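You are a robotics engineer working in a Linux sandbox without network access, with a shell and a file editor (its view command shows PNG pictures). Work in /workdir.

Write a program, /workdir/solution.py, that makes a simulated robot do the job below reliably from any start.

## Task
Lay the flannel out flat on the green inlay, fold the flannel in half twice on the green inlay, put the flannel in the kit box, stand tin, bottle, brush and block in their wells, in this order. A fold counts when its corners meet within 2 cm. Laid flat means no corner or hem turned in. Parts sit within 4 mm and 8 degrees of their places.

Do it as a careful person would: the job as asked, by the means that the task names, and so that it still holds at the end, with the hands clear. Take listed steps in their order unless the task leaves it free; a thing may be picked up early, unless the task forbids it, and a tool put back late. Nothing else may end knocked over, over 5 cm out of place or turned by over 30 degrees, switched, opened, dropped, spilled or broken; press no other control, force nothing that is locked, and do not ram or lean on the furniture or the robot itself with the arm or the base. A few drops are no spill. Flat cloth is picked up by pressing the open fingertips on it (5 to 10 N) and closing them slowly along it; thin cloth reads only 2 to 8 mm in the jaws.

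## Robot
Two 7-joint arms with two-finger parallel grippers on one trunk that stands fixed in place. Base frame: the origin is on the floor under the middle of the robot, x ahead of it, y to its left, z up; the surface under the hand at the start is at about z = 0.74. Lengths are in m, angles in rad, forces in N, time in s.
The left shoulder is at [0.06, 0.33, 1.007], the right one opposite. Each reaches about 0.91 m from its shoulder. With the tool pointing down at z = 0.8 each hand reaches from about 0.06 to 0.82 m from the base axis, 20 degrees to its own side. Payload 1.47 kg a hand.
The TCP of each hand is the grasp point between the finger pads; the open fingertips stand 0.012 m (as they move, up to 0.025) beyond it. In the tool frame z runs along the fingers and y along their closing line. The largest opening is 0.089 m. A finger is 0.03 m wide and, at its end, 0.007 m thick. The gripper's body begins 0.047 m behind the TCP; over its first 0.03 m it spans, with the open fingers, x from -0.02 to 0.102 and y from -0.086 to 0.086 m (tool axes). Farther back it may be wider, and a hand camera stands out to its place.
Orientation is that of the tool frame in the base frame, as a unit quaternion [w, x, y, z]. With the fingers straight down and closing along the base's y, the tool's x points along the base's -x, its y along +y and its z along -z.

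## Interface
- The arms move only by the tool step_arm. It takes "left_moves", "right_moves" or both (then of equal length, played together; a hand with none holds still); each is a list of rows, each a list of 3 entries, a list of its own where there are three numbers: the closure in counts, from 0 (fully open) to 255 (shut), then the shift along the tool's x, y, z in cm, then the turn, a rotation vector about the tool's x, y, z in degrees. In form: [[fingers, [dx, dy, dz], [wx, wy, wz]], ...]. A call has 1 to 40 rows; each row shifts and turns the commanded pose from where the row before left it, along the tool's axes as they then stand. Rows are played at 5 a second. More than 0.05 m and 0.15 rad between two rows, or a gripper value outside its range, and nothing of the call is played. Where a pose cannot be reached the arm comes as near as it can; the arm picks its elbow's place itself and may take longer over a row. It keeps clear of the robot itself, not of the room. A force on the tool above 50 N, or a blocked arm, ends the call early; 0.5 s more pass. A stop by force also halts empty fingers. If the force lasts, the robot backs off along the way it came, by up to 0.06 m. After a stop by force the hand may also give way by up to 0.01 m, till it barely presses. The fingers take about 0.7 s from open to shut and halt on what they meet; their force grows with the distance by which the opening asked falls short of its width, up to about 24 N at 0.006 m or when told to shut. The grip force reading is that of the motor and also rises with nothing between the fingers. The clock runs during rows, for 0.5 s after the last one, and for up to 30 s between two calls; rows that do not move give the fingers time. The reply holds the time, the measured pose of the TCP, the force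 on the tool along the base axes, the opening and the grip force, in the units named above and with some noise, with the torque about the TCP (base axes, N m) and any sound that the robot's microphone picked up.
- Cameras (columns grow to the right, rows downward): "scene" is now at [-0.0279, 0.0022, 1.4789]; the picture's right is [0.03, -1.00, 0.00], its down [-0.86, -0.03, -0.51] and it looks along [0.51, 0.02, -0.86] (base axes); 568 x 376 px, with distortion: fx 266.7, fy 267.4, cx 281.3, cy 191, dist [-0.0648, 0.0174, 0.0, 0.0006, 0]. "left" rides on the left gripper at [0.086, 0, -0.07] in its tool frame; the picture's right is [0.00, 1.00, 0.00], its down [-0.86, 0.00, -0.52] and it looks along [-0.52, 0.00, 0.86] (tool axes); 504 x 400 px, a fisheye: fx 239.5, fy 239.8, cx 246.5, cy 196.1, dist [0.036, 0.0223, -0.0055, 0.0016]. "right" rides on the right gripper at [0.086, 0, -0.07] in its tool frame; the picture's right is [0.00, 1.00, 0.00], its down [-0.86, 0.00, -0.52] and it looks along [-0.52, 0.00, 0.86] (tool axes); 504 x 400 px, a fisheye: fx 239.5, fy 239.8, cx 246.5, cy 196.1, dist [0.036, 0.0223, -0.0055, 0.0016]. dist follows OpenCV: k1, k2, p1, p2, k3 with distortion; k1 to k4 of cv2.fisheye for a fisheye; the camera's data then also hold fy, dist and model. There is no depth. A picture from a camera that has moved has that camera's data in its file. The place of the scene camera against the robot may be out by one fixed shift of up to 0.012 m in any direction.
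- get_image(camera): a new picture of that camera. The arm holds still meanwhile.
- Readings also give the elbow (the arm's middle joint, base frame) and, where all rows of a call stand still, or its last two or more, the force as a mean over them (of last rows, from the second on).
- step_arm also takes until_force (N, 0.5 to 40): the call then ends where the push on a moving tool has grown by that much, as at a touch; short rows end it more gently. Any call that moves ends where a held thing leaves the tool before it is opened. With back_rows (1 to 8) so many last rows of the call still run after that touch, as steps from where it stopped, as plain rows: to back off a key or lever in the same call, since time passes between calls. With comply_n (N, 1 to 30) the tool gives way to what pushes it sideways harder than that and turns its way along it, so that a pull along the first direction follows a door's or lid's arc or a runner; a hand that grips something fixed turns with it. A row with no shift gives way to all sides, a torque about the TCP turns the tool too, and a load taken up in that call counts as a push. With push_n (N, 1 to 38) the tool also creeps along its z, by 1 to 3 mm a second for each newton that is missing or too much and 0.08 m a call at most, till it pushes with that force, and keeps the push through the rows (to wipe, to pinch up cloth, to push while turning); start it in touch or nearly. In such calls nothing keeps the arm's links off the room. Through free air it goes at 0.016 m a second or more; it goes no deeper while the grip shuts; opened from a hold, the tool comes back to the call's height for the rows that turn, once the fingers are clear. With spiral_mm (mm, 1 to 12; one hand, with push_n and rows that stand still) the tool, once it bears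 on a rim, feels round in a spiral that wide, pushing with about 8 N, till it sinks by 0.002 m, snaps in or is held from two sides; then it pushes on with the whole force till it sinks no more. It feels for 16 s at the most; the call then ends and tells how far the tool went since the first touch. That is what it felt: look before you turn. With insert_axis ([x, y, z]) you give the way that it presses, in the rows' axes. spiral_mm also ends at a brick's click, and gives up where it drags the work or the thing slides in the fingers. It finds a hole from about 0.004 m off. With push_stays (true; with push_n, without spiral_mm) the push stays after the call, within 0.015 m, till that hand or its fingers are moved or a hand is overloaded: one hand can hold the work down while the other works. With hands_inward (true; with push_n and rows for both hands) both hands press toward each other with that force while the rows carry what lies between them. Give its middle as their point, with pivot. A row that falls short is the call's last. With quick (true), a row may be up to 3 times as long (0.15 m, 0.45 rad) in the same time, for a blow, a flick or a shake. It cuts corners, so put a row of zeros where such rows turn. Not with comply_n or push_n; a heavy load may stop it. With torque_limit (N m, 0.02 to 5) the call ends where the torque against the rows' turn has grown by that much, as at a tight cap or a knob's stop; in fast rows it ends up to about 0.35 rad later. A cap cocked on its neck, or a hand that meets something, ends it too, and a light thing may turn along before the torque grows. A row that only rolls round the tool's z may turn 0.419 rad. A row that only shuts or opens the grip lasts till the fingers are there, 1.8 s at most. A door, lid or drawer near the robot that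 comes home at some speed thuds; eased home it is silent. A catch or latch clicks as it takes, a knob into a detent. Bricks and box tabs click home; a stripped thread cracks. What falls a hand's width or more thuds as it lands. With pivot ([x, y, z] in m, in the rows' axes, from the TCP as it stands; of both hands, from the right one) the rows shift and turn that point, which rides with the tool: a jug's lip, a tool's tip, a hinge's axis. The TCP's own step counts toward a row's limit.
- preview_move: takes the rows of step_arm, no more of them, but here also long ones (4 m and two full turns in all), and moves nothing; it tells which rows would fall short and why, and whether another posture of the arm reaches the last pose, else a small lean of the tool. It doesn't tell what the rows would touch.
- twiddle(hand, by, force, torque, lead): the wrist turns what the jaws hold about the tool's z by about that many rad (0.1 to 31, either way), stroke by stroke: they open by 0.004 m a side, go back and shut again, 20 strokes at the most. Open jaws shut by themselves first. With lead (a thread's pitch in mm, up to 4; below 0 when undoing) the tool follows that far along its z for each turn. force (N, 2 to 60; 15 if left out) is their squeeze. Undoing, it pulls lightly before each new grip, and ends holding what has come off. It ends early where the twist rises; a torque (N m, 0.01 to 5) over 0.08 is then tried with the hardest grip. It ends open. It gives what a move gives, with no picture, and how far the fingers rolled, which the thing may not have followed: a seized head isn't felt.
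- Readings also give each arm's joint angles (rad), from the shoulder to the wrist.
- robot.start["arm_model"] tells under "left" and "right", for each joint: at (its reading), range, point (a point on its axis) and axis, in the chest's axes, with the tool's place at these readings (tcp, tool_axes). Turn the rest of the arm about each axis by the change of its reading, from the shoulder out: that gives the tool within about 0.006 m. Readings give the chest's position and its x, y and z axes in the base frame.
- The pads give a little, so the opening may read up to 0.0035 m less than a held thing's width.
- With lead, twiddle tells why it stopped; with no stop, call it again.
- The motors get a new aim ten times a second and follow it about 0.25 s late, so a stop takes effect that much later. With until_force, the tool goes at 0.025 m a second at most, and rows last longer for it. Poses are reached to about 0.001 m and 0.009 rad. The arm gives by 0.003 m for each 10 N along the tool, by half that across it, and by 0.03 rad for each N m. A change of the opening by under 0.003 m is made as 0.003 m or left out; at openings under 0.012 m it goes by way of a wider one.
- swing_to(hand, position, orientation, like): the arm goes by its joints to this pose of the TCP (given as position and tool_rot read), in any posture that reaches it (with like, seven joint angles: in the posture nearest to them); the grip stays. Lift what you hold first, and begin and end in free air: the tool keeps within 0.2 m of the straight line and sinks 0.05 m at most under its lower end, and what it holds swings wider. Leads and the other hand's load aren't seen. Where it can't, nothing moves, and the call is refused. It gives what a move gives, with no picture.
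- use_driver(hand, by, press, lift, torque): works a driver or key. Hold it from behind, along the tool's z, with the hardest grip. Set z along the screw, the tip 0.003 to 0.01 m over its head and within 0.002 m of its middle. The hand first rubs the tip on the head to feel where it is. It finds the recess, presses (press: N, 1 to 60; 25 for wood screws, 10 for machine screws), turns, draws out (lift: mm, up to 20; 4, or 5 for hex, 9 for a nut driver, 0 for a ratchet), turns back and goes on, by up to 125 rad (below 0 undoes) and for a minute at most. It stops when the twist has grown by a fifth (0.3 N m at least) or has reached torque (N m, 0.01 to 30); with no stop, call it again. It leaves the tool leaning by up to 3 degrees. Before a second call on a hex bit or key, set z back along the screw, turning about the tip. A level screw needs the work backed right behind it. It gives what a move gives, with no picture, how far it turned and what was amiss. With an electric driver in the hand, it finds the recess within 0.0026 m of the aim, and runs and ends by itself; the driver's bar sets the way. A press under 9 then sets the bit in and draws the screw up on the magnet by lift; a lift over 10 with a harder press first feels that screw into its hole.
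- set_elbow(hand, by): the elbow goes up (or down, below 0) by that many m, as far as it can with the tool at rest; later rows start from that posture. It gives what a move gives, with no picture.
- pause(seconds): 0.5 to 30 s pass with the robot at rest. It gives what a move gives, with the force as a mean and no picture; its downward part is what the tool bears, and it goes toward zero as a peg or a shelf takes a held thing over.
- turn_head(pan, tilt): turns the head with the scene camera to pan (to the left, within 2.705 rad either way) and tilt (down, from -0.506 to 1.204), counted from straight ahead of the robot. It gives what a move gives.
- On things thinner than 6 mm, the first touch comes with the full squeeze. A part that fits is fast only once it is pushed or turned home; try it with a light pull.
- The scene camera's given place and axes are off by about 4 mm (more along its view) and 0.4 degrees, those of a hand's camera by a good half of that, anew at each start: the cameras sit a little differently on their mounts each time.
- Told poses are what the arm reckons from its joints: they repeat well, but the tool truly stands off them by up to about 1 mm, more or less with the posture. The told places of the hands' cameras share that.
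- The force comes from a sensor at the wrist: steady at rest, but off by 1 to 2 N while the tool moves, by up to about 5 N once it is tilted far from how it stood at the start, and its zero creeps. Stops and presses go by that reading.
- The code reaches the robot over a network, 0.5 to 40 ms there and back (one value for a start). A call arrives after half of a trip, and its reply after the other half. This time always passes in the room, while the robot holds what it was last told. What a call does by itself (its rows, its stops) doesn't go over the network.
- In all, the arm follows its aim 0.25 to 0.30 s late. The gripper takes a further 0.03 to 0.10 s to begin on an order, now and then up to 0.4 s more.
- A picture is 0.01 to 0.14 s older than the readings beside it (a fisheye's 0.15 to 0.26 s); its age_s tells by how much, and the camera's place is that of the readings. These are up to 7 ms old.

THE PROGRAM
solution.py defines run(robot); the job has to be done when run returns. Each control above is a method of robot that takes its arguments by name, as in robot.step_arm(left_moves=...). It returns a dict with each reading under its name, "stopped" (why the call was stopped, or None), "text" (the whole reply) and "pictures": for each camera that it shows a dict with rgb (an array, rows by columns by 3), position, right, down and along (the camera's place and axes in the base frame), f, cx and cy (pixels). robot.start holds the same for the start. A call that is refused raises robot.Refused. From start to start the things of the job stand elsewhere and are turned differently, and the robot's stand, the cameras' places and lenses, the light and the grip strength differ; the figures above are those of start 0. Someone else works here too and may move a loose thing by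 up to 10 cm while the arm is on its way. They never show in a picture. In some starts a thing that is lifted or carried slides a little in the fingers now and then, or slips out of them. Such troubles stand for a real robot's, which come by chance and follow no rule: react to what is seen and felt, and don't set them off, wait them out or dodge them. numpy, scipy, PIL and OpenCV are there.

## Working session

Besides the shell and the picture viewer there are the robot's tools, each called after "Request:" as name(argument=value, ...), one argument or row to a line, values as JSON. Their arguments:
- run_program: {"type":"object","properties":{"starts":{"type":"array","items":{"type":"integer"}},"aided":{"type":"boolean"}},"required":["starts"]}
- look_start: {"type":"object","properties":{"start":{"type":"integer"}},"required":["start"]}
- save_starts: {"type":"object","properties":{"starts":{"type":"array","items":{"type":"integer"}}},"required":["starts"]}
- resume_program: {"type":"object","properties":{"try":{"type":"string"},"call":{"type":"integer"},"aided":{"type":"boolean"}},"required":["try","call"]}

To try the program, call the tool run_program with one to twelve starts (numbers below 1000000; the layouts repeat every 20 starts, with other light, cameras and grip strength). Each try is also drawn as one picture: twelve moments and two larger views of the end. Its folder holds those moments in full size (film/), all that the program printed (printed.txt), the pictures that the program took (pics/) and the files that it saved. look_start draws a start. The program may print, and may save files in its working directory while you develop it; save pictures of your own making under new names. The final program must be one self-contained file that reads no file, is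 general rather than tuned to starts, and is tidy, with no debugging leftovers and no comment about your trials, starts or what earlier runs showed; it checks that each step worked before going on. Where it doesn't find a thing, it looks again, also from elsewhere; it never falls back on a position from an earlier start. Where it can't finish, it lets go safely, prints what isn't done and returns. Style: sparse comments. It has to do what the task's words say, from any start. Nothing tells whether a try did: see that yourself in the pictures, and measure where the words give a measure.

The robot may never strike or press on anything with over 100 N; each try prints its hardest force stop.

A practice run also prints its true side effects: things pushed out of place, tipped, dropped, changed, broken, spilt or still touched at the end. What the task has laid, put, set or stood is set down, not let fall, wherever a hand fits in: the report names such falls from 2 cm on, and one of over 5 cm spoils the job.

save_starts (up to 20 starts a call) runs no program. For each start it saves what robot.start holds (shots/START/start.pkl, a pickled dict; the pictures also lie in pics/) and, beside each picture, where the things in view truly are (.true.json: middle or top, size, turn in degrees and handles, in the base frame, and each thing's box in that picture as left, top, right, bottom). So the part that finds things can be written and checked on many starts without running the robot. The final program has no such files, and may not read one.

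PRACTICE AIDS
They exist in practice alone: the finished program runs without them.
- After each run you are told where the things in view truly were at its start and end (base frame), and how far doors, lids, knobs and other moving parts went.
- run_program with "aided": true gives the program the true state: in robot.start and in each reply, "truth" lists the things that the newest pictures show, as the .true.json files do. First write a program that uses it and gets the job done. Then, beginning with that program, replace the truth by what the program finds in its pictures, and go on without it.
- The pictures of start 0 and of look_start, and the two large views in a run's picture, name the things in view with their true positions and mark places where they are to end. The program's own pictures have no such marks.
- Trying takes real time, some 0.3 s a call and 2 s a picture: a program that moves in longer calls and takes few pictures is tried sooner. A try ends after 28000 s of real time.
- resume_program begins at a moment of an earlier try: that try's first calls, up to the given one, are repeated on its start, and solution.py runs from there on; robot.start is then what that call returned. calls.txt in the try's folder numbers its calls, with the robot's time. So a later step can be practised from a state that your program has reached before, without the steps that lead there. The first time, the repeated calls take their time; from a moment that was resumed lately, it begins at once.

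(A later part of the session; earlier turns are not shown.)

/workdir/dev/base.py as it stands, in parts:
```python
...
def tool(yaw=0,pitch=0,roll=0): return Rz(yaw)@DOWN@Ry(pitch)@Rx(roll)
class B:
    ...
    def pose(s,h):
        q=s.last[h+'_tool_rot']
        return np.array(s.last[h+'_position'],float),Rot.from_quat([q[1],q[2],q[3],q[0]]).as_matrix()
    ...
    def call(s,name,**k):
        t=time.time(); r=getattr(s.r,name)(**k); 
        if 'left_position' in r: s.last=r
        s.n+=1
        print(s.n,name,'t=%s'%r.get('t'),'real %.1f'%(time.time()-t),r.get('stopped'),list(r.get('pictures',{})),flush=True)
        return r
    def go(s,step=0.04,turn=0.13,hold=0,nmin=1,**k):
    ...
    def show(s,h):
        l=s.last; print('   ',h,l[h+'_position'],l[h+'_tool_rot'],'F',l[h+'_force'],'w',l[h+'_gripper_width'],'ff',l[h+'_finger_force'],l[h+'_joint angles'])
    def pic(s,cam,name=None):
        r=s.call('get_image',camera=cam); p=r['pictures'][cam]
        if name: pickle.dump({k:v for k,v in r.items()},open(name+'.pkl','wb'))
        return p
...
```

Request:
run_program(
  starts=[0],
  aided=true,
)

```text
start 0: the program ran to its end; ended at 25 s after 19 calls; force stops 0; side effects: none; picture: runs/002_start0/film.png
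truly, at the start (base frame, m): flannel middle [0.469, 0.105, 0.756], its own corners [[0.581, 0.131, 0.741], [0.478, 0.104, 0.74], [0.302, 0.063, 0.741], [0.522, 0.137, 0.749]], 26% lying open; green inlay top [0.47, 0.1, 0.74], turned -90.0 degrees; kit box top [0.343, -0.265, 0.746], turned -109.0 degrees; kit box middle [0.374, -0.276, 0.755], turned -109.0 degrees; polish tin middle [0.623, -0.325, 0.763], turned 105.0 degrees; cleaner bottle middle [0.623, -0.41, 0.751], turned -173.0 degrees; round brush middle [0.633, -0.209, 0.773], turned 112.0 degrees; buffing block middle [0.606, -0.16, 0.776], turned -126.0 degrees; small goods board middle [0.614, -0.243, 0.743], turned -82.0 degrees
truly, at the end (base frame, m): flannel middle [0.469, 0.105, 0.756], its own corners [[0.581, 0.131, 0.741], [0.478, 0.104, 0.74], [0.302, 0.063, 0.741], [0.522, 0.137, 0.749]], 26% lying open; green inlay top [0.47, 0.1, 0.74], turned -90.0 degrees; kit box top [0.343, -0.265, 0.746], turned -109.0 degrees; kit box middle [0.374, -0.276, 0.755], turned -109.0 degrees; polish tin middle [0.623, -0.325, 0.763], turned 105.0 degrees; cleaner bottle middle [0.623, -0.41, 0.751], turned -173.0 degrees; round brush middle [0.633, -0.209, 0.773], turned 112.0 degrees; buffing block middle [0.606, -0.16, 0.776], turned -126.0 degrees; small goods board middle [0.614, -0.243, 0.743], turned -82.0 degrees
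0.5] w 0.0887 ff 0.0 [-1.524, 0.539, 1.613, 2.461, -0.911, 0.728, -2.424]
9 get_image t=None real 1.2 None ['right']
10 step_arm t=11.3 real 1.4 None []
    right [0.4869, -0.2914, 0.8453] [0.088, -0.019, 0.996, -0.005] F [-0.4, -0.1, -0.5] w 0.068 ff 0.0 [-1.525, 0.539, 1.613, 2.461, -0.913, 0.728, -2.424]
11 step_arm t=12.6 real 1.8 None []
    right [0.4869, -0.2914, 0.8453] [0.088, -0.019, 0.996, -0.005] F [-0.4, -0.1, -0.6] w 0.0468 ff 0.0 [-1.525, 0.539, 1.613, 2.461, -0.913, 0.728, -2.424]
12 step_arm t=14.0 real 1.3 None []
    right [0.4869, -0.2914, 0.8453] [0.088, -0.019, 0.996, -0.005] F [-0.3, -0.1, -0.6] w 0.0328 ff 0.0 [-1.525, 0.539, 1.613, 2.461, -0.913, 0.728, -2.424]
13 step_arm t=15.3 real 1.4 None []
    right [0.4869, -0.2914, 0.8453] [0.088, -0.019, 0.996, -0.005] F [-0.3, -0.3, -0.6] w 0.0187 ff 0.1 [-1.525, 0.539, 1.613, 2.461, -0.913, 0.728, -2.424]
14 step_arm t=16.7 real 1.3 None []
    right [0.4869, -0.2914, 0.8453] [0.088, -0.019, 0.996, -0.005] F [-0.5, -0.2, -0.7] w 0.0121 ff 0.1 [-1.525, 0.539, 1.613, 2.461, -0.913, 0.728, -2.424]
15 step_arm t=18.0 real 2.1 None []
    right [0.4869, -0.2914, 0.8453] [0.088, -0.019, 0.996, -0.005] F [-0.3, -0.2, -0.6] w 0.0056 ff 0.0 [-1.525, 0.539, 1.613, 2.461, -0.913, 0.728, -2.424]
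16 step_arm t=19.4 real 1.2 None []
    right [0.4869, -0.2914, 0.8453] [0.088, -0.019, 0.996, -0.005] F [-0.4, -0.1, -0.6] w 0.0 ff 19.2 [-1.525, 0.539, 1.613, 2.461, -0.913, 0.728, -2.424]
17 get_image t=None real 1.2 None ['right']
18 get_image t=None real 0.7 None ['scene']
19 pause t=24.9 real 4.7 None []
t: 24.9
left_position: [0.4702, 0.1008, 0.9195]
left_tool_rot: [0.131, 0.001, 0.991, -0.002]
left_force: [0.2, 0.0, -0.1]
left_mean force: [0.14, 0.0, -0.06]
left_wrist_torque: [-0.01, 0.02, 0.0]
left_gripper_width: 0.0887
left_finger_force: 0.2
left_joint angles: [0.548, -0.08, 0.003, 2.347, -0.216, 0.66, -2.435]
left_elbow: [0.0849, 0.3149, 1.303]
right_position: [0.4869, -0.2914, 0.8453]
right_tool_rot: [0.088, -0.019, 0.996, -0.005]
right_force: [-0.3, -0.1, -0.4]
right_mean force: [-0.28, -0.18, -0.53]
right_wrist_torque: [0.02, -0.05, -0.01]
right_gripper_width: 0.0
right_finger_force: 19.6
right_joint angles: [-1.525, 0.539, 1.613, 2.461, -0.913, 0.728, -2.424]
right_elbow: [0.119, -0.476, 1.26]
chest position: [-0.0001, -0.0002, 1.007]
chest axes: [[1.0, 0.0, 0.0], [0.0, 1.0, 0.0], [0.0, 0.0, 1.0]]
head pan, tilt: [0.03, 1.037]
hardest press of base, trunk or arm so far: 105 N
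stops so far: 1
```

```bash
cd /workdir; ls -R runs/002_start0 | head -60; cat runs/002_start0/calls.txt | cut -c1-200; head -75 runs/002_start0/printed.txt | cut -c1-330
```

```text
runs/002_start0:
a.pkl
b.pkl
c.pkl
calls.txt
d.pkl
e.pkl
f.pkl
film
film.png
pics
printed.txt
solution.py

runs/002_start0/film:
00_0s.png
01_5s.png
02_5s.png
03_11s.png
04_11s.png
05_17s.png
06_17s.png
07_19s.png
08_19s.png
09_25s.png
10_25s.png
11_25s.png

runs/002_start0/pics:
000_left.json
000_left.png
000_right.json
000_right.png
000_scene.json
000_scene.png
002_left.json
002_left.png
003_right.json
003_right.png
005_right.json
005_right.png
008_right.json
008_right.png
010_right.json
010_right.png
020_right.json
020_right.png
021_scene.json
021_scene.png
1 2.2 s step_arm
2 2.2 s get_image
3 2.2 s get_image
4 3.9 s step_arm
5 3.9 s get_image
6 5.5 s step_arm
7 5.5 s get_image
8 9.7 s step_arm
9 9.7 s get_image
10 11.3 s step_arm
11 12.6 s step_arm
12 14.0 s step_arm
13 15.3 s step_arm
14 16.7 s step_arm
15 18.0 s step_arm
16 19.4 s step_arm
17 19.4 s get_image
18 19.4 s get_image
19 24.9 s pause
dict_keys(['stopped', 'text', 't', 'left_position', 'left_tool_rot', 'left_force', 'left_wrist_torque', 'left_gripper_width', 'left_finger_force', 'left_joint angles', 'left_elbow', 'right_position', 'right_tool_rot', 'right_force', 'right_wrist_torque', 'right_gripper_width', 'right_finger_force', 'right_joint angles', 'right_e
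['Refused', '__class__', '__delattr__', '__dict__', '__dir__', '__doc__', '__eq__', '__firstlineno__', '__format__', '__ge__', '__getattr__', '__getattribute__', '__getstate__', '__gt__', '__hash__', '__init__', '__init_subclass__', '__le__', '__lt__', '__module__', '__ne__', '__new__', '__reduce__', '__reduce_ex__', '__repr__',
1 step_arm t=2.2 real 2.1 None []
t: 2.2
left_position: [0.47, 0.1, 0.9205]
left_tool_rot: [0.13, 0.001, 0.992, -0.002]
left_force: [0.1, 0.1, 0.3]
left_wrist_torque: [-0.01, 0.01, 0.0]
left_gripper_width: 0.0887
left_finger_force: 0.0
left_joint angles: [0.55, -0.08, 0.003, 2.344, -0.216, 0.663, -2.433]
left_elbow: [0.0849, 0.3147, 1.3029]
right_position: [0.6007, -0.2003, 0.9007]
right_tool_rot: [-0.001, -0.001, 1.0, -0.001]
right_force: [0.0, 0.1, 0.6]
right_wrist_torque: [-0.01, -0.02, 0.0]
right_gripper_width: 0.0887
right_finger_force: 0.0
right_joint angles: [0.702, 0.396, -0.534, 1.78, 0.229, 1.03, -3.061]
right_elbow: [0.1959, -0.2509, 1.2601]
left joints allow a turn about the tool's z of: [0.524, -5.411]
right joints allow a turn about the tool's z of: [6.283, 0.0]
chest position: [-0.0001, -0.0002, 1.007]
chest axes: [[1.0, 0.0, 0.0], [0.0, 1.0, 0.0], [0.0, 0.0, 1.0]]
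head pan, tilt: [0.03, 1.037]
dict_keys(['stopped', 'text', 't', 'left_position', 'left_tool_rot', 'left_force', 'left_wrist_torque', 'left_gripper_width', 'left_finger_force', 'left_joint angles', 'left_elbow', 'right_position', 'right_tool_rot', 'right_force', 'right_wrist_torque', 'right_gripper_width', 'right_finger_force', 'right_joint angles', 'right_e
[{'name': 'flannel', 'centre': [0.469, 0.105, 0.756], 'corners': [[0.334, 0.135, 0.751], [0.302, 0.063, 0.741], [0.567, 0.068, 0.785], [0.599, 0.119, 0.752]], 'top_z': 0.788, 'own_corners': [[0.581, 0.131, 0.741], [0.478, 0.104, 0.74], [0.302, 0.063, 0.741], [0.522, 0.137, 0.749]], 'lies_open': 0.26}, {'name': 'green inlay', 'to
2 get_image t=None real 1.4 None ['left']
3 get_image t=None real 1.0 None ['right']
taken dict_keys(['stopped', 'text', 'taken', 'truth', 'pictures'])
4 step_arm t=3.9 real 2.0 None []
    right [0.5992, -0.3797, 0.8495] [0.001, 0.0, 1.0, 0.0] F [-0.5, -1.2, -0.1] w 0.0887 ff 0.1 [-0.546, 0.417, 0.501, 1.906, -0.255, 0.878, -3.06]
5 get_image t=None real 1.2 None ['right']
6 step_arm t=5.5 real 1.8 None []
    right [0.6, -0.1812, 0.8596] [0.001, 0.003, 1.0, -0.001] F [-0.3, -0.6, -0.2] w 0.0887 ff 0.1 [-0.223, 0.476, 0.565, 1.808, -0.312, 0.944, -2.66]
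7 get_image t=None real 1.6 None ['right']
8 step_arm t=9.7 real 3.8 stopped in row 5 (right hand): the arm was blocked (forearm on something outside); the commanded pose is now the measured one []
    right [0.4868, -0.2915, 0.8451] [0.088, -0.019, 0.996, -0.005] F [-0.4, -0.1, -0.5] w 0.0887 ff 0.0 [-1.524, 0.539, 1.613, 2.461, -0.911, 0.728, -2.424]
9 get_image t=None real 1.2 None ['right']
10 step_arm t=11.3 real 1.4 None []
    right [0.4869, -0.2914, 0.8453] [0.088, -0.019, 0.996, -0.005] F [-0.4, -0.1, -0.5] w 0.068 ff 0.0 [-1.525, 0.539, 1.613, 2.461, -0.913, 0.728, -2.424]
11 step_arm t=12.6 real 1.8 None []
    right [0.4869, -0.2914, 0.8453] [0.088, -0.019, 0.996, -0.005] F [-0.4, -0.1, -0.6] w 0.0468 ff 0.0 [-1.525, 0.539, 1.613, 2.461, -0.913, 0.728, -2.424]
12 step_arm t=14.0 real 1.3 None []
    right [0.4869, -0.2914, 0.8453] [0.088, -0.019, 0.996, -0.005] F [-0.3, -0.1, -0.6] w 0.0328 ff 0.0 [-1.525, 0.539, 1.613, 2.461, -0.913, 0.728, -2.424]
13 step_arm t=15.3 real 1.4 None []
    right [0.4869, -0.2914, 0.8453] [0.088, -0.019, 0.996, -0.005] F [-0.3, -0.3, -0.6] w 0.0187 ff 0.1 [-1.525, 0.539, 1.613, 2.461, -0.913, 0.728, -2.424]
14 step_arm t=16.7 real 1.3 None []
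    right [0.4869, -0.2914, 0.8453] [0.088, -0.019, 0.996, -0.005] F [-0.5, -0.2, -0.7] w 0.0121 ff 0.1 [-1.525, 0.539, 1.613, 2.461, -0.913, 0.728, -2.424]
15 step_arm t=18.0 real 2.1 None []
    right [0.4869, -0.2914, 0.8453] [0.088, -0.019, 0.996, -0.005] F [-0.3, -0.2, -0.6] w 0.0056 ff 0.0 [-1.525, 0.539, 1.613, 2.461, -0.913, 0.728, -2.424]
16 step_arm t=19.4 real 1.2 None []
    right [0.4869, -0.2914, 0.8453] [0.088, -0.019, 0.996, -0.005] F [-0.4, -0.1, -0.6] w 0.0 ff 19.2 [-1.525, 0.539, 1.613, 2.461, -0.913, 0.728, -2.424]
17 get_image t=None real 1.2 None ['right']
18 get_image t=None real 0.7 None ['scene']
19 pause t=24.9 real 4.7 None []
t: 24.9
left_position: [0.4702, 0.1008, 0.9195]
left_tool_rot: [0.131, 0.001, 0.991, -0.002]
left_force: [0.2, 0.0, -0.1]
left_mean force: [0.14, 0.0, -0.06]
left_wrist_torque: [-0.01, 0.02, 0.0]
left_gripper_width: 0.0887
left_finger_force: 0.2
left_joint angles: [0.548, -0.08, 0.003, 2.347, -0.216, 0.66, -2.435]
left_elbow: [0.0849, 0.3149, 1.303]
right_position: [0.4869, -0.2914, 0.8453]
right_tool_rot: [0.088, -0.019, 0.996, -0.005]
right_force: [-0.3, -0.1, -0.4]
right_mean force: [-0.28, -0.18, -0.53]
right_wrist_torque: [0.02, -0.05, -0.01]
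right_gripper_width: 0.0
right_finger_force: 19.6
right_joint angles: [-1.525, 0.539, 1.613, 2.461, -0.913, 0.728, -2.424]
right_elbow: [0.119, -0.476, 1.26]
```

View /workdir/runs/002_start0/film.png

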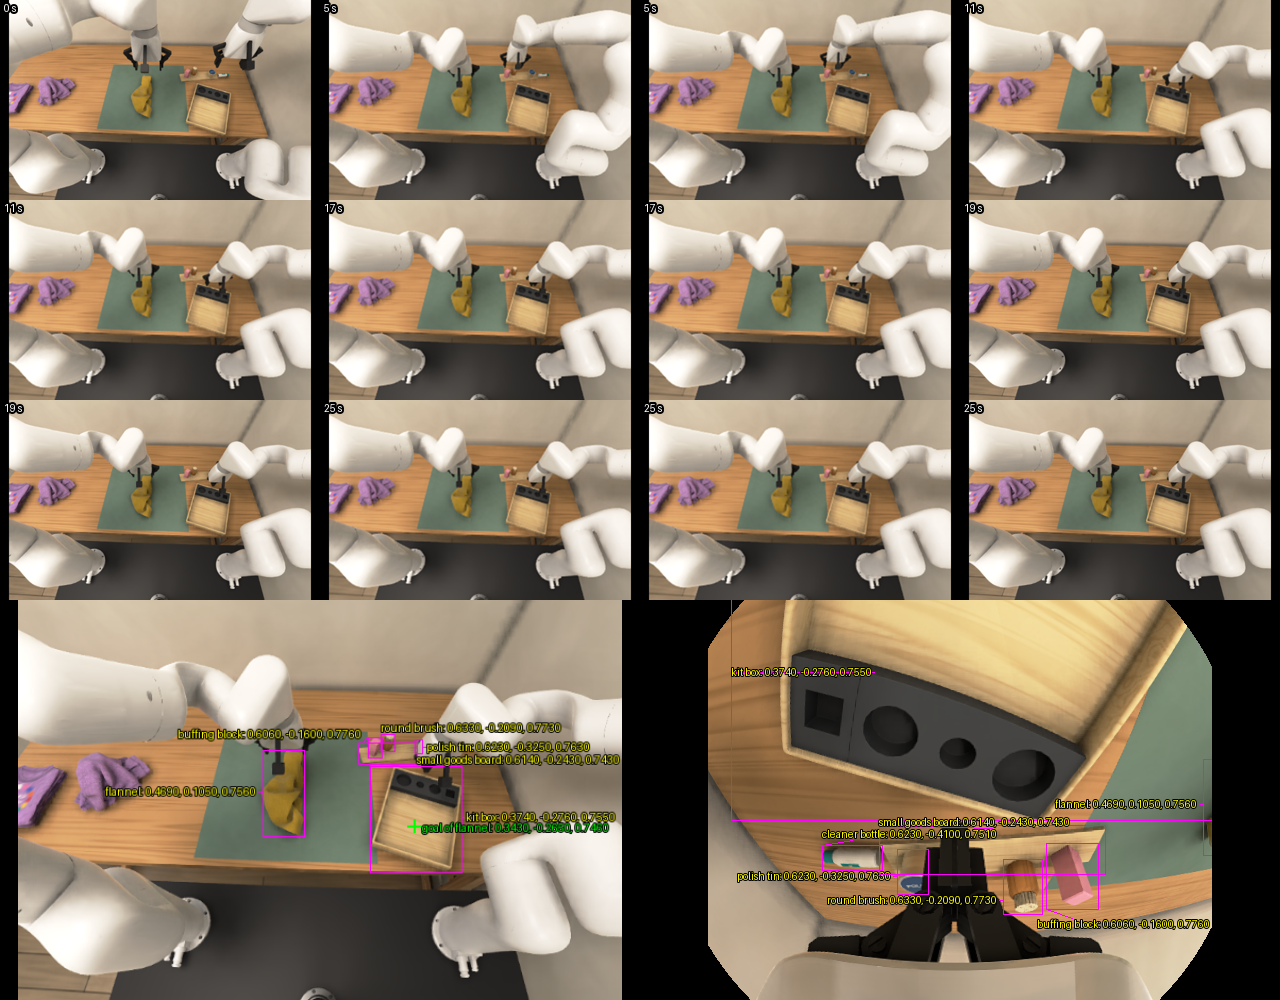

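```bash
cd /workdir/runs/002_start0/pics; python3 -c "
import cv2,numpy as np
ims=[cv2.resize(cv2.imread(f),None,fx=1.7,fy=1.7,interpolation=cv2.INTER_CUBIC) for f in ['002_left.png','003_right.png','005_right.png','008_right.png']]
cv2.imwrite('/tmp/a.png',np.vstack([np.hstack(ims[:2]),np.hstack(ims[2:])]))"
```

```text
(no output)
```

View /tmp/a.png

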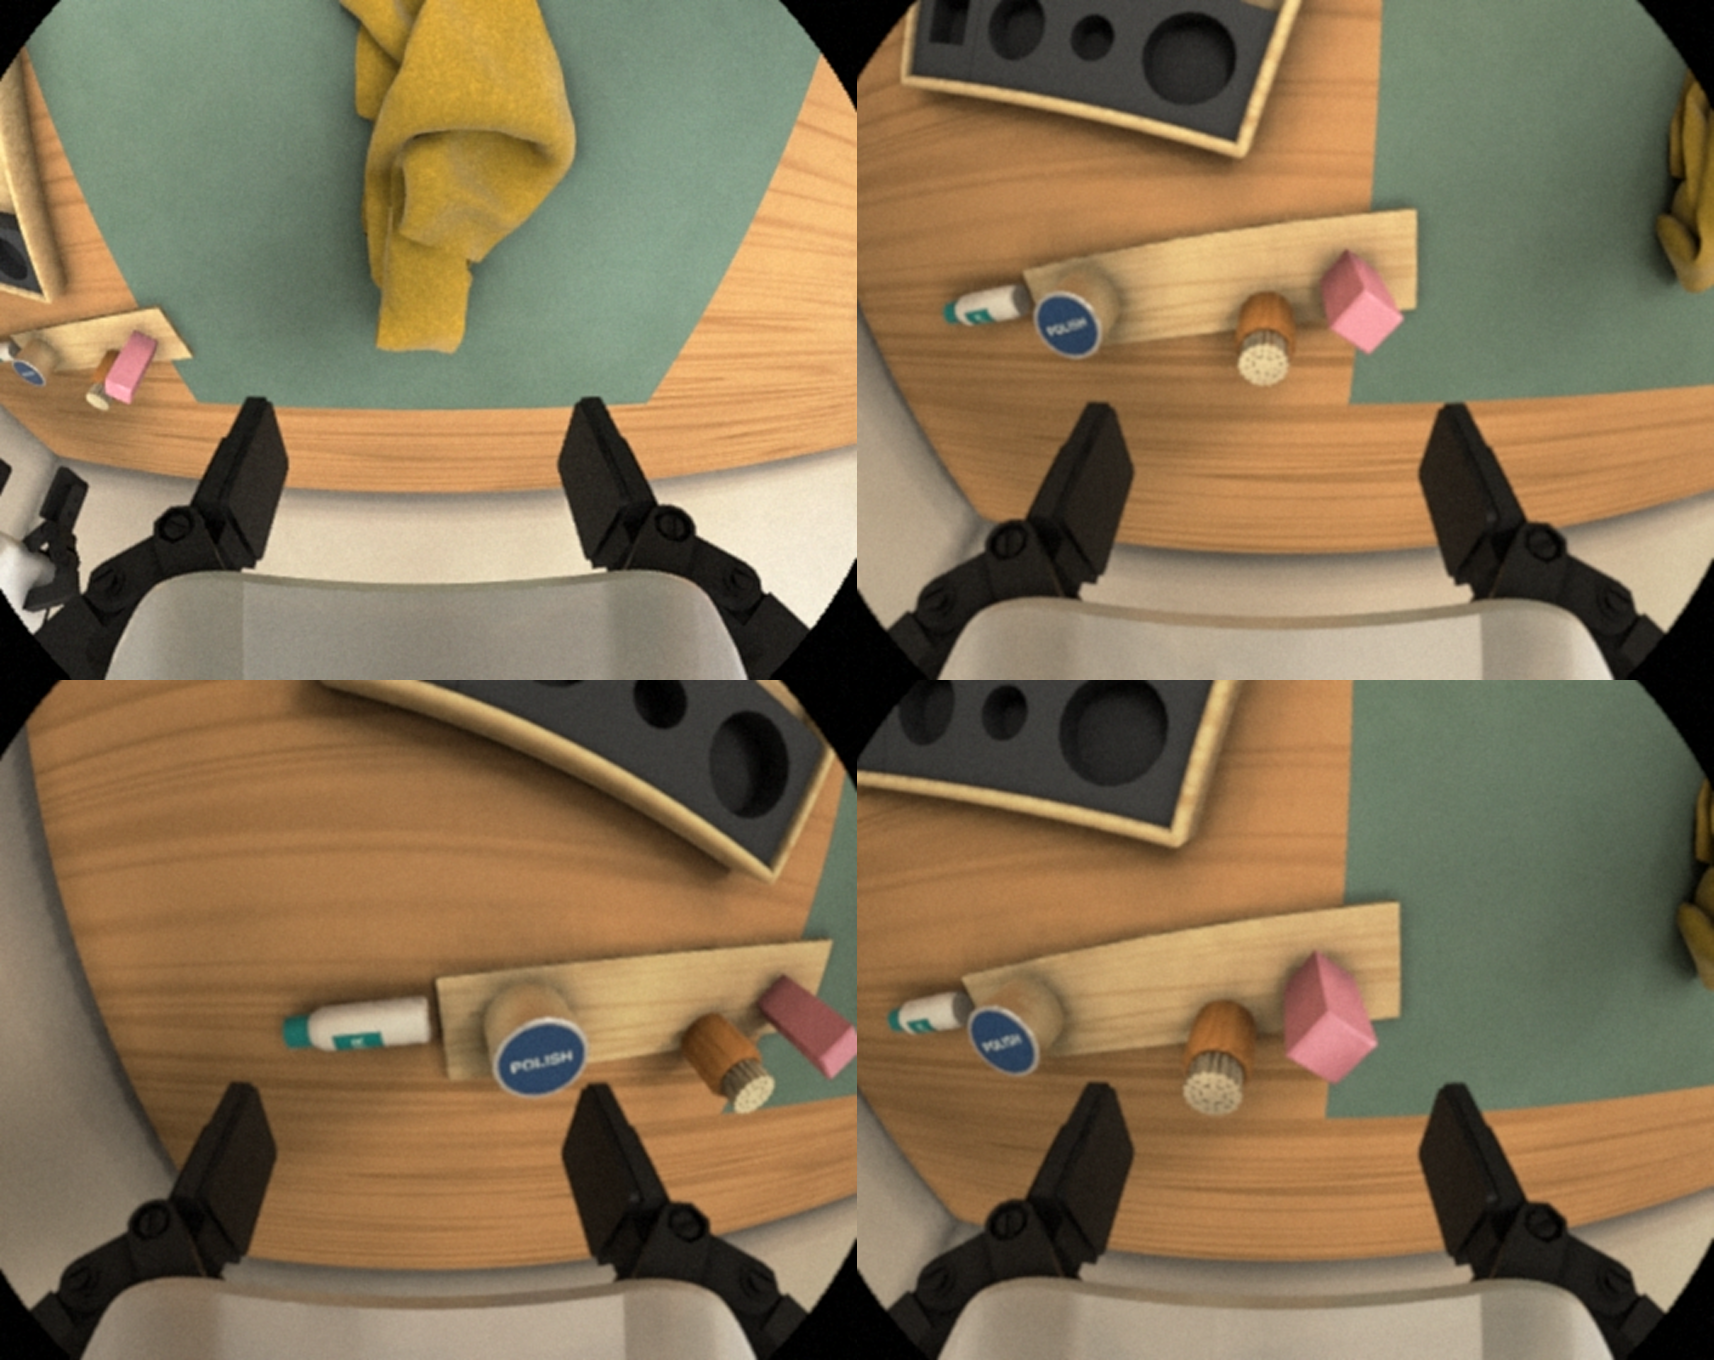

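```bash
cd /workdir; cat > dev/cam.py <<'EOF'
class Cam:
    """A picture with its camera's place and lens."""

    def __init__(self, pic):
        self.rgb = np.ascontiguousarray(pic['rgb'])
        self.pos = np.array(pic['position'], float)
        axes = np.array([pic['right'], pic['down'], pic['along']], float).T
        u, _, vt = np.linalg.svd(axes)
        self.rot = u @ vt
        self.f = np.array([pic['f'], pic.get('fy', pic['f'])], float)
        self.c = np.array([pic['cx'], pic['cy']], float)
        self.k = np.zeros(5)
        dist = np.array(pic.get('dist', []), float)
        self.k[:len(dist)] = dist
        self.fisheye = pic.get('model') == 'fisheye'
        self.h, self.w = self.rgb.shape[:2]

    def project(self, pts):
        q = (np.asarray(pts, float) - self.pos) @ self.rot
        k = self.k
        if self.fisheye:
            r = np.hypot(q[..., 0], q[..., 1]) + 1e-12
            t = np.minimum(np.arctan2(r, q[..., 2]), 1.6)
            t2 = t * t
            xy = q[..., :2] * (t * (1 + t2 * (k[0] + t2 * (k[1] + t2 * (k[2] + t2 * k[3])))) / r)[..., None]
        else:
            z = np.maximum(q[..., 2], 1e-3)
            x, y = q[..., 0] / z, q[..., 1] / z
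            r2 = np.minimum(x * x + y * y, 4.0)
            s = 1 + r2 * (k[0] + r2 * (k[1] + r2 * k[4]))
            xy = np.stack([x * s + 2 * k[2] * x * y + k[3] * (r2 + 2 * x * x),
                           y * s + k[2] * (r2 + 2 * y * y) + 2 * k[3] * x * y], -1)
        return xy * self.f + self.c

    def rays(self, px):
        px = np.asarray(px, float)
        xy = (px - self.c) / self.f
        k = self.k
        if self.fisheye:
            rd = np.linalg.norm(xy, axis=-1) + 1e-12
            t = rd.copy()
            for _ in range(12):
                t2 = t * t
                t = rd / (1 + t2 * (k[0] + t2 * (k[1] + t2 * (k[2] + t2 * k[3]))))
            d = np.concatenate([xy * (np.sin(t) / rd)[..., None], np.cos(t)[..., None]], -1)
        else:
            u = cv2.undistortPoints(xy.reshape(-1, 1, 2), np.eye(3), k).reshape(xy.shape)
            d = np.concatenate([u, np.ones_like(u[..., :1])], -1)
            d /= np.linalg.norm(d, axis=-1, keepdims=True)
        return d @ self.rot.T

    def on_plane(self, px, z):
        d = self.rays(px)
        return self.pos + d * ((z - self.pos[2]) / np.minimum(d[..., 2], -1e-3))[..., None]
EOF
cat > dev/tools.py <<'EOF'
import sys,json,pickle,glob,os
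import numpy as np, cv2
exec(open('/workdir/dev/cam.py').read())
def loadpic(path):
    path=path.replace('.png','')
    d=json.load(open(path+'.json')); d['rgb']=cv2.imread(path+'.png')[...,::-1].copy(); return d
def truth(i):
    T={}
    for cam in ['scene','left','right']:
        for t in json.load(open(f'/workdir/shots/{i}/pics/000_{cam}.true.json'))['things']:
            T.setdefault(t['name']+(' top' if 'top' in t and t['name']=='kit box' else ''),t)
    return T
def ortho(c,x0,x1,y0,y1,res,z=0.74):
    X,Y=np.meshgrid(np.arange(x1,x0,-res),np.arange(y1,y0,-res),indexing='ij')
    uv=c.project(np.stack([X,Y,X*0+z],-1)).astype(np.float32)
    return cv2.remap(c.rgb,uv[...,0],uv[...,1],cv2.INTER_CUBIC)[...,::-1].copy()
def sheet(ims,cols,path,labels=None,scale=1):
    ims=[cv2.resize(i,None,fx=scale,fy=scale,interpolation=cv2.INTER_AREA if scale<1 else cv2.INTER_CUBIC) if scale!=1 else i.copy() for i in ims]
    h=max(i.shape[0] for i in ims); w=max(i.shape[1] for i in ims)
    rows=(len(ims)+cols-1)//cols
    out=np.zeros((rows*h,cols*w,3),np.uint8)
    for k,i in enumerate(ims):
        if i.ndim==2: i=cv2.cvtColor(i,cv2.COLOR_GRAY2BGR)
        if labels: cv2.putText(i,str(labels[k]),(3,14),0,0.5,(0,0,255),1,cv2.LINE_AA)
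        out[k//cols*h:k//cols*h+i.shape[0],k%cols*w:k%cols*w+i.shape[1]]=i
    cv2.imwrite(path,out)
EOF
python3 -c "
exec(open('dev/tools.py').read())
ims=[]
for i in [0,5,6,13]:
    c=Cam(loadpic(f'shots/{i}/pics/000_scene'))
    g=truth(i)['green inlay']['top']
    im=ortho(c,g[0]-0.4,g[0]+0.6,g[1]-0.9,g[1]+0.7,0.002)
    for y in np.arange(-0.8,0.7,0.1): cv2.putText(im,'|%.1f'%y,(int((0.7-y)/0.002),495),0,0.4,(0,0,255))
    for x in np.arange(-0.3,0.6,0.1): cv2.putText(im,'_%.1f'%x,(int(740),int((0.6-x)/0.002)),0,0.4,(0,0,255))
    ims.append(im)
sheet(ims,2,'/tmp/a.png')
for i in range(20):
    d=pickle.load(open(f'shots/{i}/start.pkl','rb'))
    print(i,d['left_position'],d['left_joint angles'],d['right_position'],d['right_joint angles'],d['head pan, tilt'],d['chest position'][2],d['pictures']['scene']['f'],d['pictures']['right']['f'])
"
```

```text
0 [0.3876, 0.0573, 1.0599] [0.637, -0.182, 0.052, 1.97, 0.009, 1.351, -2.456] [0.3857, -0.2556, 1.0872] [1.199, -0.684, -0.665, 2.135, -0.401, 1.578, -2.492] [0.03, 1.037] 1.007 266.7 239.5
1 [0.3799, 0.0943, 1.0846] [0.742, -0.274, -0.091, 1.986, -0.026, 1.429, -2.484] [0.4148, -0.2048, 1.0568] [1.077, -0.44, -0.597, 2.126, -0.246, 1.393, -2.573] [0.031, 1.005] 1.0068 299.4 239.5
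2 [0.4628, -0.0019, 1.0597] [0.436, 0.154, 0.279, 1.595, -0.042, 1.398, -2.421] [0.3746, -0.272, 1.0838] [1.269, -0.803, -0.695, 2.168, -0.48, 1.637, -2.431] [-0.04, 0.979] 1.007 264.5 239.5
3 [0.4435, 0.131, 0.9928] [0.716, -0.143, -0.225, 2.119, -0.035, 1.164, -2.634] [0.4373, -0.3595, 1.0657] [-1.131, -0.553, 0.806, 2.084, 0.391, 1.47, 2.693] [-0.147, 1.03] 1.0071 297.6 239.5
4 [0.5456, 0.023, 1.0247] [0.15, 0.382, 0.529, 1.431, -0.192, 1.379, -2.457] [0.4425, -0.3324, 1.0427] [1.107, -0.576, -0.869, 2.133, -0.435, 1.421, -2.749] [-0.021, 1.011] 1.0071 303.9 239.5
5 [0.458, 0.0667, 1.0228] [0.508, -0.003, 0.077, 1.885, 0.0, 1.26, -2.557] [0.4466, -0.4063, 1.0471] [-1.063, -0.403, 0.723, 2.096, 0.269, 1.365, 2.705] [-0.192, 0.944] 1.0069 290.8 239.5
6 [0.459, 0.1976, 1.0661] [1.234, -0.297, -0.787, 1.962, -0.211, 1.396, -2.637] [0.4168, -0.201, 1.0218] [0.606, -0.344, -0.225, 2.218, -0.079, 1.26, -2.723] [0.037, 0.895] 1.0071 266.4 239.5
7 [0.4353, 0.1566, 1.0369] [0.696, -0.229, -0.237, 2.073, -0.056, 1.29, -2.66] [0.4126, -0.2095, 1.0839] [1.103, -0.456, -0.602, 2.054, -0.253, 1.473, -2.567] [0.091, 1.026] 1.0071 269.8 239.5
8 [0.5431, 0.2445, 0.9837] [-1.157, 0.508, 1.562, 1.895, -0.531, 1.285, -2.573] [0.4229, -0.1883, 1.0356] [0.642, -0.312, -0.234, 2.152, -0.075, 1.295, -2.704] [0.209, 1.002] 1.0069 238.2 239.5
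9 [0.4124, 0.2106, 1.0703] [0.822, -0.4, -0.401, 2.103, -0.155, 1.41, -2.665] [0.4273, -0.1774, 1.0203] [0.808, -0.291, -0.368, 2.166, -0.108, 1.251, -2.653] [0.093, 0.967] 1.0071 239.5 239.5
10 [0.4446, 0.128, 1.0173] [0.89, -0.157, -0.38, 2.053, -0.061, 1.236, -2.608] [0.4519, -0.3261, 0.9855] [-0.885, -0.401, 0.791, 2.258, 0.304, 1.19, 2.892] [0.061, 0.983] 1.0071 296.7 239.5
11 [0.3824, 0.0851, 1.0727] [0.737, -0.251, -0.075, 2.0, -0.019, 1.393, -2.475] [0.4457, -0.3304, 0.9954] [-0.897, -0.438, 0.777, 2.253, 0.321, 1.229, 2.861] [0.11, 1.037] 1.0069 268.7 239.5
12 [0.382, 0.0863, 1.0654] [0.737, -0.257, -0.077, 2.025, -0.019, 1.372, -2.475] [0.4189, -0.1965, 1.0215] [1.107, -0.414, -0.637, 2.203, -0.253, 1.286, -2.56] [0.03, 1.004] 1.007 240.2 239.5
13 [0.4242, 0.1855, 1.0547] [1.407, -0.482, -0.824, 2.08, -0.356, 1.412, -2.436] [0.4494, -0.2082, 0.9867] [0.707, -0.234, -0.374, 2.213, -0.093, 1.15, -2.761] [0.049, 1.012] 1.0069 262.8 239.5
14 [0.4311, 0.1686, 1.0001] [0.681, -0.246, -0.248, 2.194, -0.065, 1.187, -2.676] [0.5445, -0.2361, 0.9974] [0.042, 0.061, 0.154, 1.881, -0.01, 1.201, -2.941] [0.136, 0.986] 1.0068 316.9 239.5
15 [0.4528, 0.096, 1.0515] [0.485, -0.077, 0.052, 1.883, 0.003, 1.333, -2.606] [0.4699, -0.4212, 1.0164] [-1.11, -0.29, 0.798, 2.1, 0.216, 1.253, 2.738] [-0.143, 0.993] 1.0069 239.4 239.5
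16 [0.3804, 0.0925, 1.0735] [0.873, -0.278, -0.201, 2.016, -0.056, 1.398, -2.452] [0.4689, -0.2561, 1.003] [0.834, -0.248, -0.599, 2.149, -0.15, 1.203, -2.838] [-0.091, 0.942] 1.007 298.1 239.5
17 [0.3783, 0.1026, 1.0764] [0.763, -0.298, -0.119, 2.032, -0.037, 1.407, -2.487] [0.4141, -0.206, 1.0503] [1.079, -0.447, -0.602, 2.149, -0.253, 1.374, -2.569] [0.143, 1.045] 1.0069 267.9 239.5
18 [0.445, 0.1275, 1.0225] [0.909, -0.157, -0.396, 2.039, -0.065, 1.25, -2.604] [0.4028, -0.2274, 1.0442] [0.887, -0.476, -0.48, 2.215, -0.218, 1.36, -2.641] [0.063, 1.026] 1.0069 312.1 239.5
19 [0.4343, 0.158, 0.996] [0.688, -0.215, -0.237, 2.178, -0.054, 1.176, -2.667] [0.4686, -0.256, 0.9996] [0.829, -0.246, -0.595, 2.159, -0.147, 1.192, -2.84] [0.195, 1.011] 1.0071 291.9 239.5
```

View /tmp/a.png

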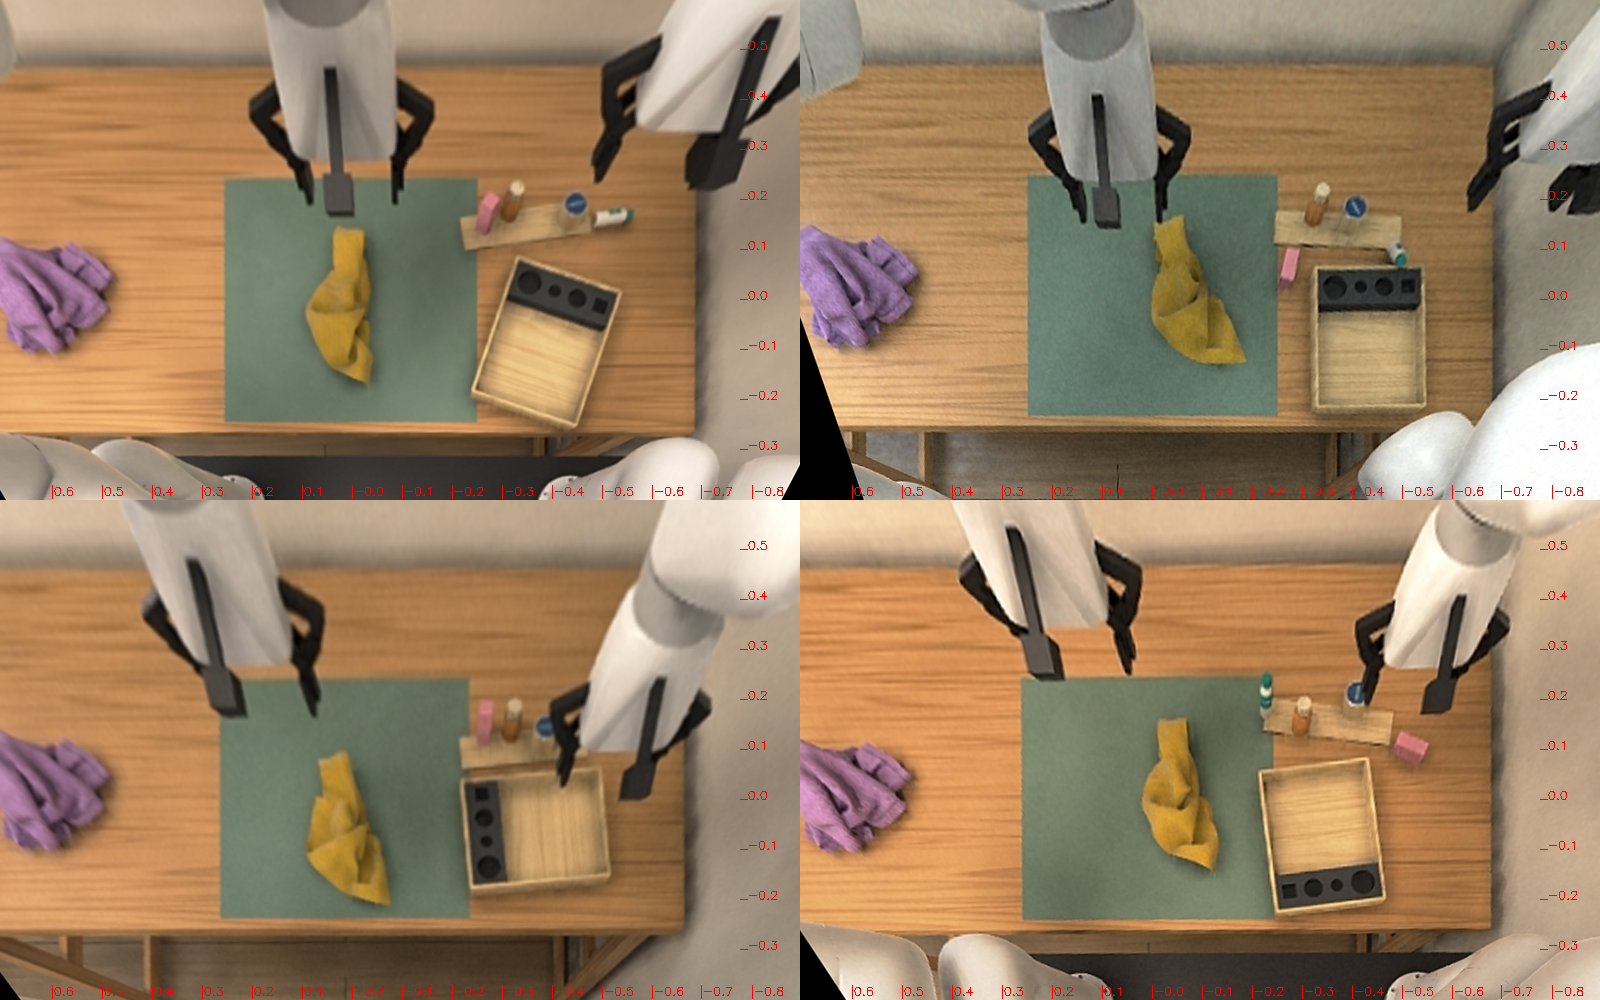

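```bash
cd /workdir; which gcc g++ cc clang; cat > dev/kin.py <<'EOF'
class Chain:
    """Forward and inverse kinematics of one arm, in the base frame."""

    def __init__(self, model, chest, chest_axes):
        A = np.array(chest_axes, float).T
        self.at = np.array(model['at'], float)
        self.lo, self.hi = np.array(model['range'], float).T
        self.point = np.array(model['point'], float) @ A.T + chest
        self.axis = np.array(model['axis'], float) @ A.T
        self.axis /= np.linalg.norm(self.axis, axis=1)[:, None]
        self.tcp = A @ np.array(model['tcp'], float) + chest
        u, _, vt = np.linalg.svd(A @ np.array(model['tool_axes'], float).T)
        self.axes = u @ vt
        self.K = np.array([np.cross(np.eye(3), a) for a in self.axis])
        self.K2 = self.K @ self.K

    def frames(self, q):
        d = np.asarray(q) - self.at
        turns = np.eye(3) + np.sin(d)[:, None, None] * self.K + (1 - np.cos(d))[:, None, None] * self.K2
        R, t = np.eye(3), np.zeros(3)
        points, axes = np.empty((7, 3)), np.empty((7, 3))
        for i in range(7):
            points[i], axes[i] = R @ self.point[i] + t, R @ self.axis[i]
            R = R @ turns[i]
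            t = points[i] - R @ self.point[i]
        return R @ self.tcp + t, R @ self.axes, points, axes

    def error(self, q, p, R):
        tcp, rot, points, axes = self.frames(q)
        J = np.vstack([np.cross(axes, tcp - points).T, axes.T])
        return np.concatenate([p - tcp, cv2.Rodrigues(R @ rot.T)[0].ravel()]), J

    def solve(self, p, R, q, lean=None, rounds=40):
        """Joint angles near q for a pose, with the third joint drawn to lean; None if out of reach."""
        q = np.array(q, float)
        for _ in range(rounds):
            e, J = self.error(q, p, R)
            if lean is not None:
                e = np.append(e, 0.1 * (lean - q[2]))
                J = np.vstack([J, 0.1 * np.eye(7)[2]])
            if np.abs(e).max() < 2e-4:
                return q
            step = J.T @ np.linalg.solve(J @ J.T + 1e-5 * np.eye(len(e)), e)
            q += step * min(1, 0.4 / np.abs(step).max())
        return None
EOF
cat > dev/e2.py <<'EOF'
def run(robot):
    b=B(robot); st=robot.start
    ch={h:Chain(st['arm_model'][h],np.array(st['chest position']),st['chest axes']) for h in ('left','right')}
    log=[]
    def swing(h,p,R,lean=0):
        c=ch[h]; p=np.array(p,float)
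        az=np.arctan2(p[1]-c.point[0][1],p[0]-c.point[0][0])
        q0=np.array([az*c.axis[0][2],0.2,0,1.9,0,1.0,0])
        q=c.solve(p,R,q0,lean); q[6]=(q[6]+np.pi)%(2*np.pi)-np.pi
        x,y,z,w=Rot.from_matrix(R).as_quat()
        try:
            r=b.call('swing_to',hand=h,position=p.tolist(),orientation=[w,x,y,z],like=q.tolist())
            print('  want',q.round(3)); b.show(h); print(r['text'].split('head pan')[1])
        except robot.Refused as e: print('refused',e)
    swing('left',[0.45,0.3,0.98],tool(90))
    swing('right',[0.45,-0.2,0.98],tool(-90))
    rng=np.random.default_rng(1)
    for k in range(10):
        tl=([rng.uniform(0.3,0.6),rng.uniform(0.2,0.4),rng.uniform(0.87,1.05)],tool(rng.uniform(40,130),rng.uniform(-20,20),rng.uniform(-20,20)))
        tr=([rng.uniform(0.35,0.6),rng.uniform(-0.25,-0.1),rng.uniform(0.87,1.05)],tool(rng.uniform(-120,-50),rng.uniform(-20,20),rng.uniform(-20,20)))
        q0={h:b.last[h+'_joint angles'] for h in ch}; p0={h:b.pose(h) for h in ch}
        r=b.go(left=tl,right=tr)
        for h,t in (('left',tl),('right',tr)):
            q=np.array(q0[h]); p,R=p0[h]; w=Rot.from_matrix(R.T@t[1]).as_rotvec()
            for u in np.linspace(0,1,30): q=ch[h].solve(p+(t[0]-p)*u,R@Rot.from_rotvec(w*u).as_matrix(),q)
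            print('  ',h,'pred',q.round(2),'got',np.round(b.last[h+'_joint angles'],2),'err',((b.pose(h)[0]-t[0])*1000).round(1))
    print(robot.preview_move(left_moves=[[0,[0,0,-20],[0,0,0]],[0,[0,80,0],[0,0,0]]]))
    swing('right',[0.45,-0.62,0.98],tool(-90)) if False else None
    r=b.call('set_elbow',hand='left',by=-0.05); b.show('left')
    r=b.call('set_elbow',hand='left',by=0.1); b.show('left')
EOF
cat dev/base.py dev/kin.py dev/e2.py > solution.py
```

```text
which: no gcc in (/usr/local/sbin:/usr/local/bin:/usr/sbin:/usr/bin:/sbin:/bin)
which: no g++ in (/usr/local/sbin:/usr/local/bin:/usr/sbin:/usr/bin:/sbin:/bin)
which: no cc in (/usr/local/sbin:/usr/local/bin:/usr/sbin:/usr/bin:/sbin:/bin)
which: no clang in (/usr/local/sbin:/usr/local/bin:/usr/sbin:/usr/bin:/sbin:/bin)
```

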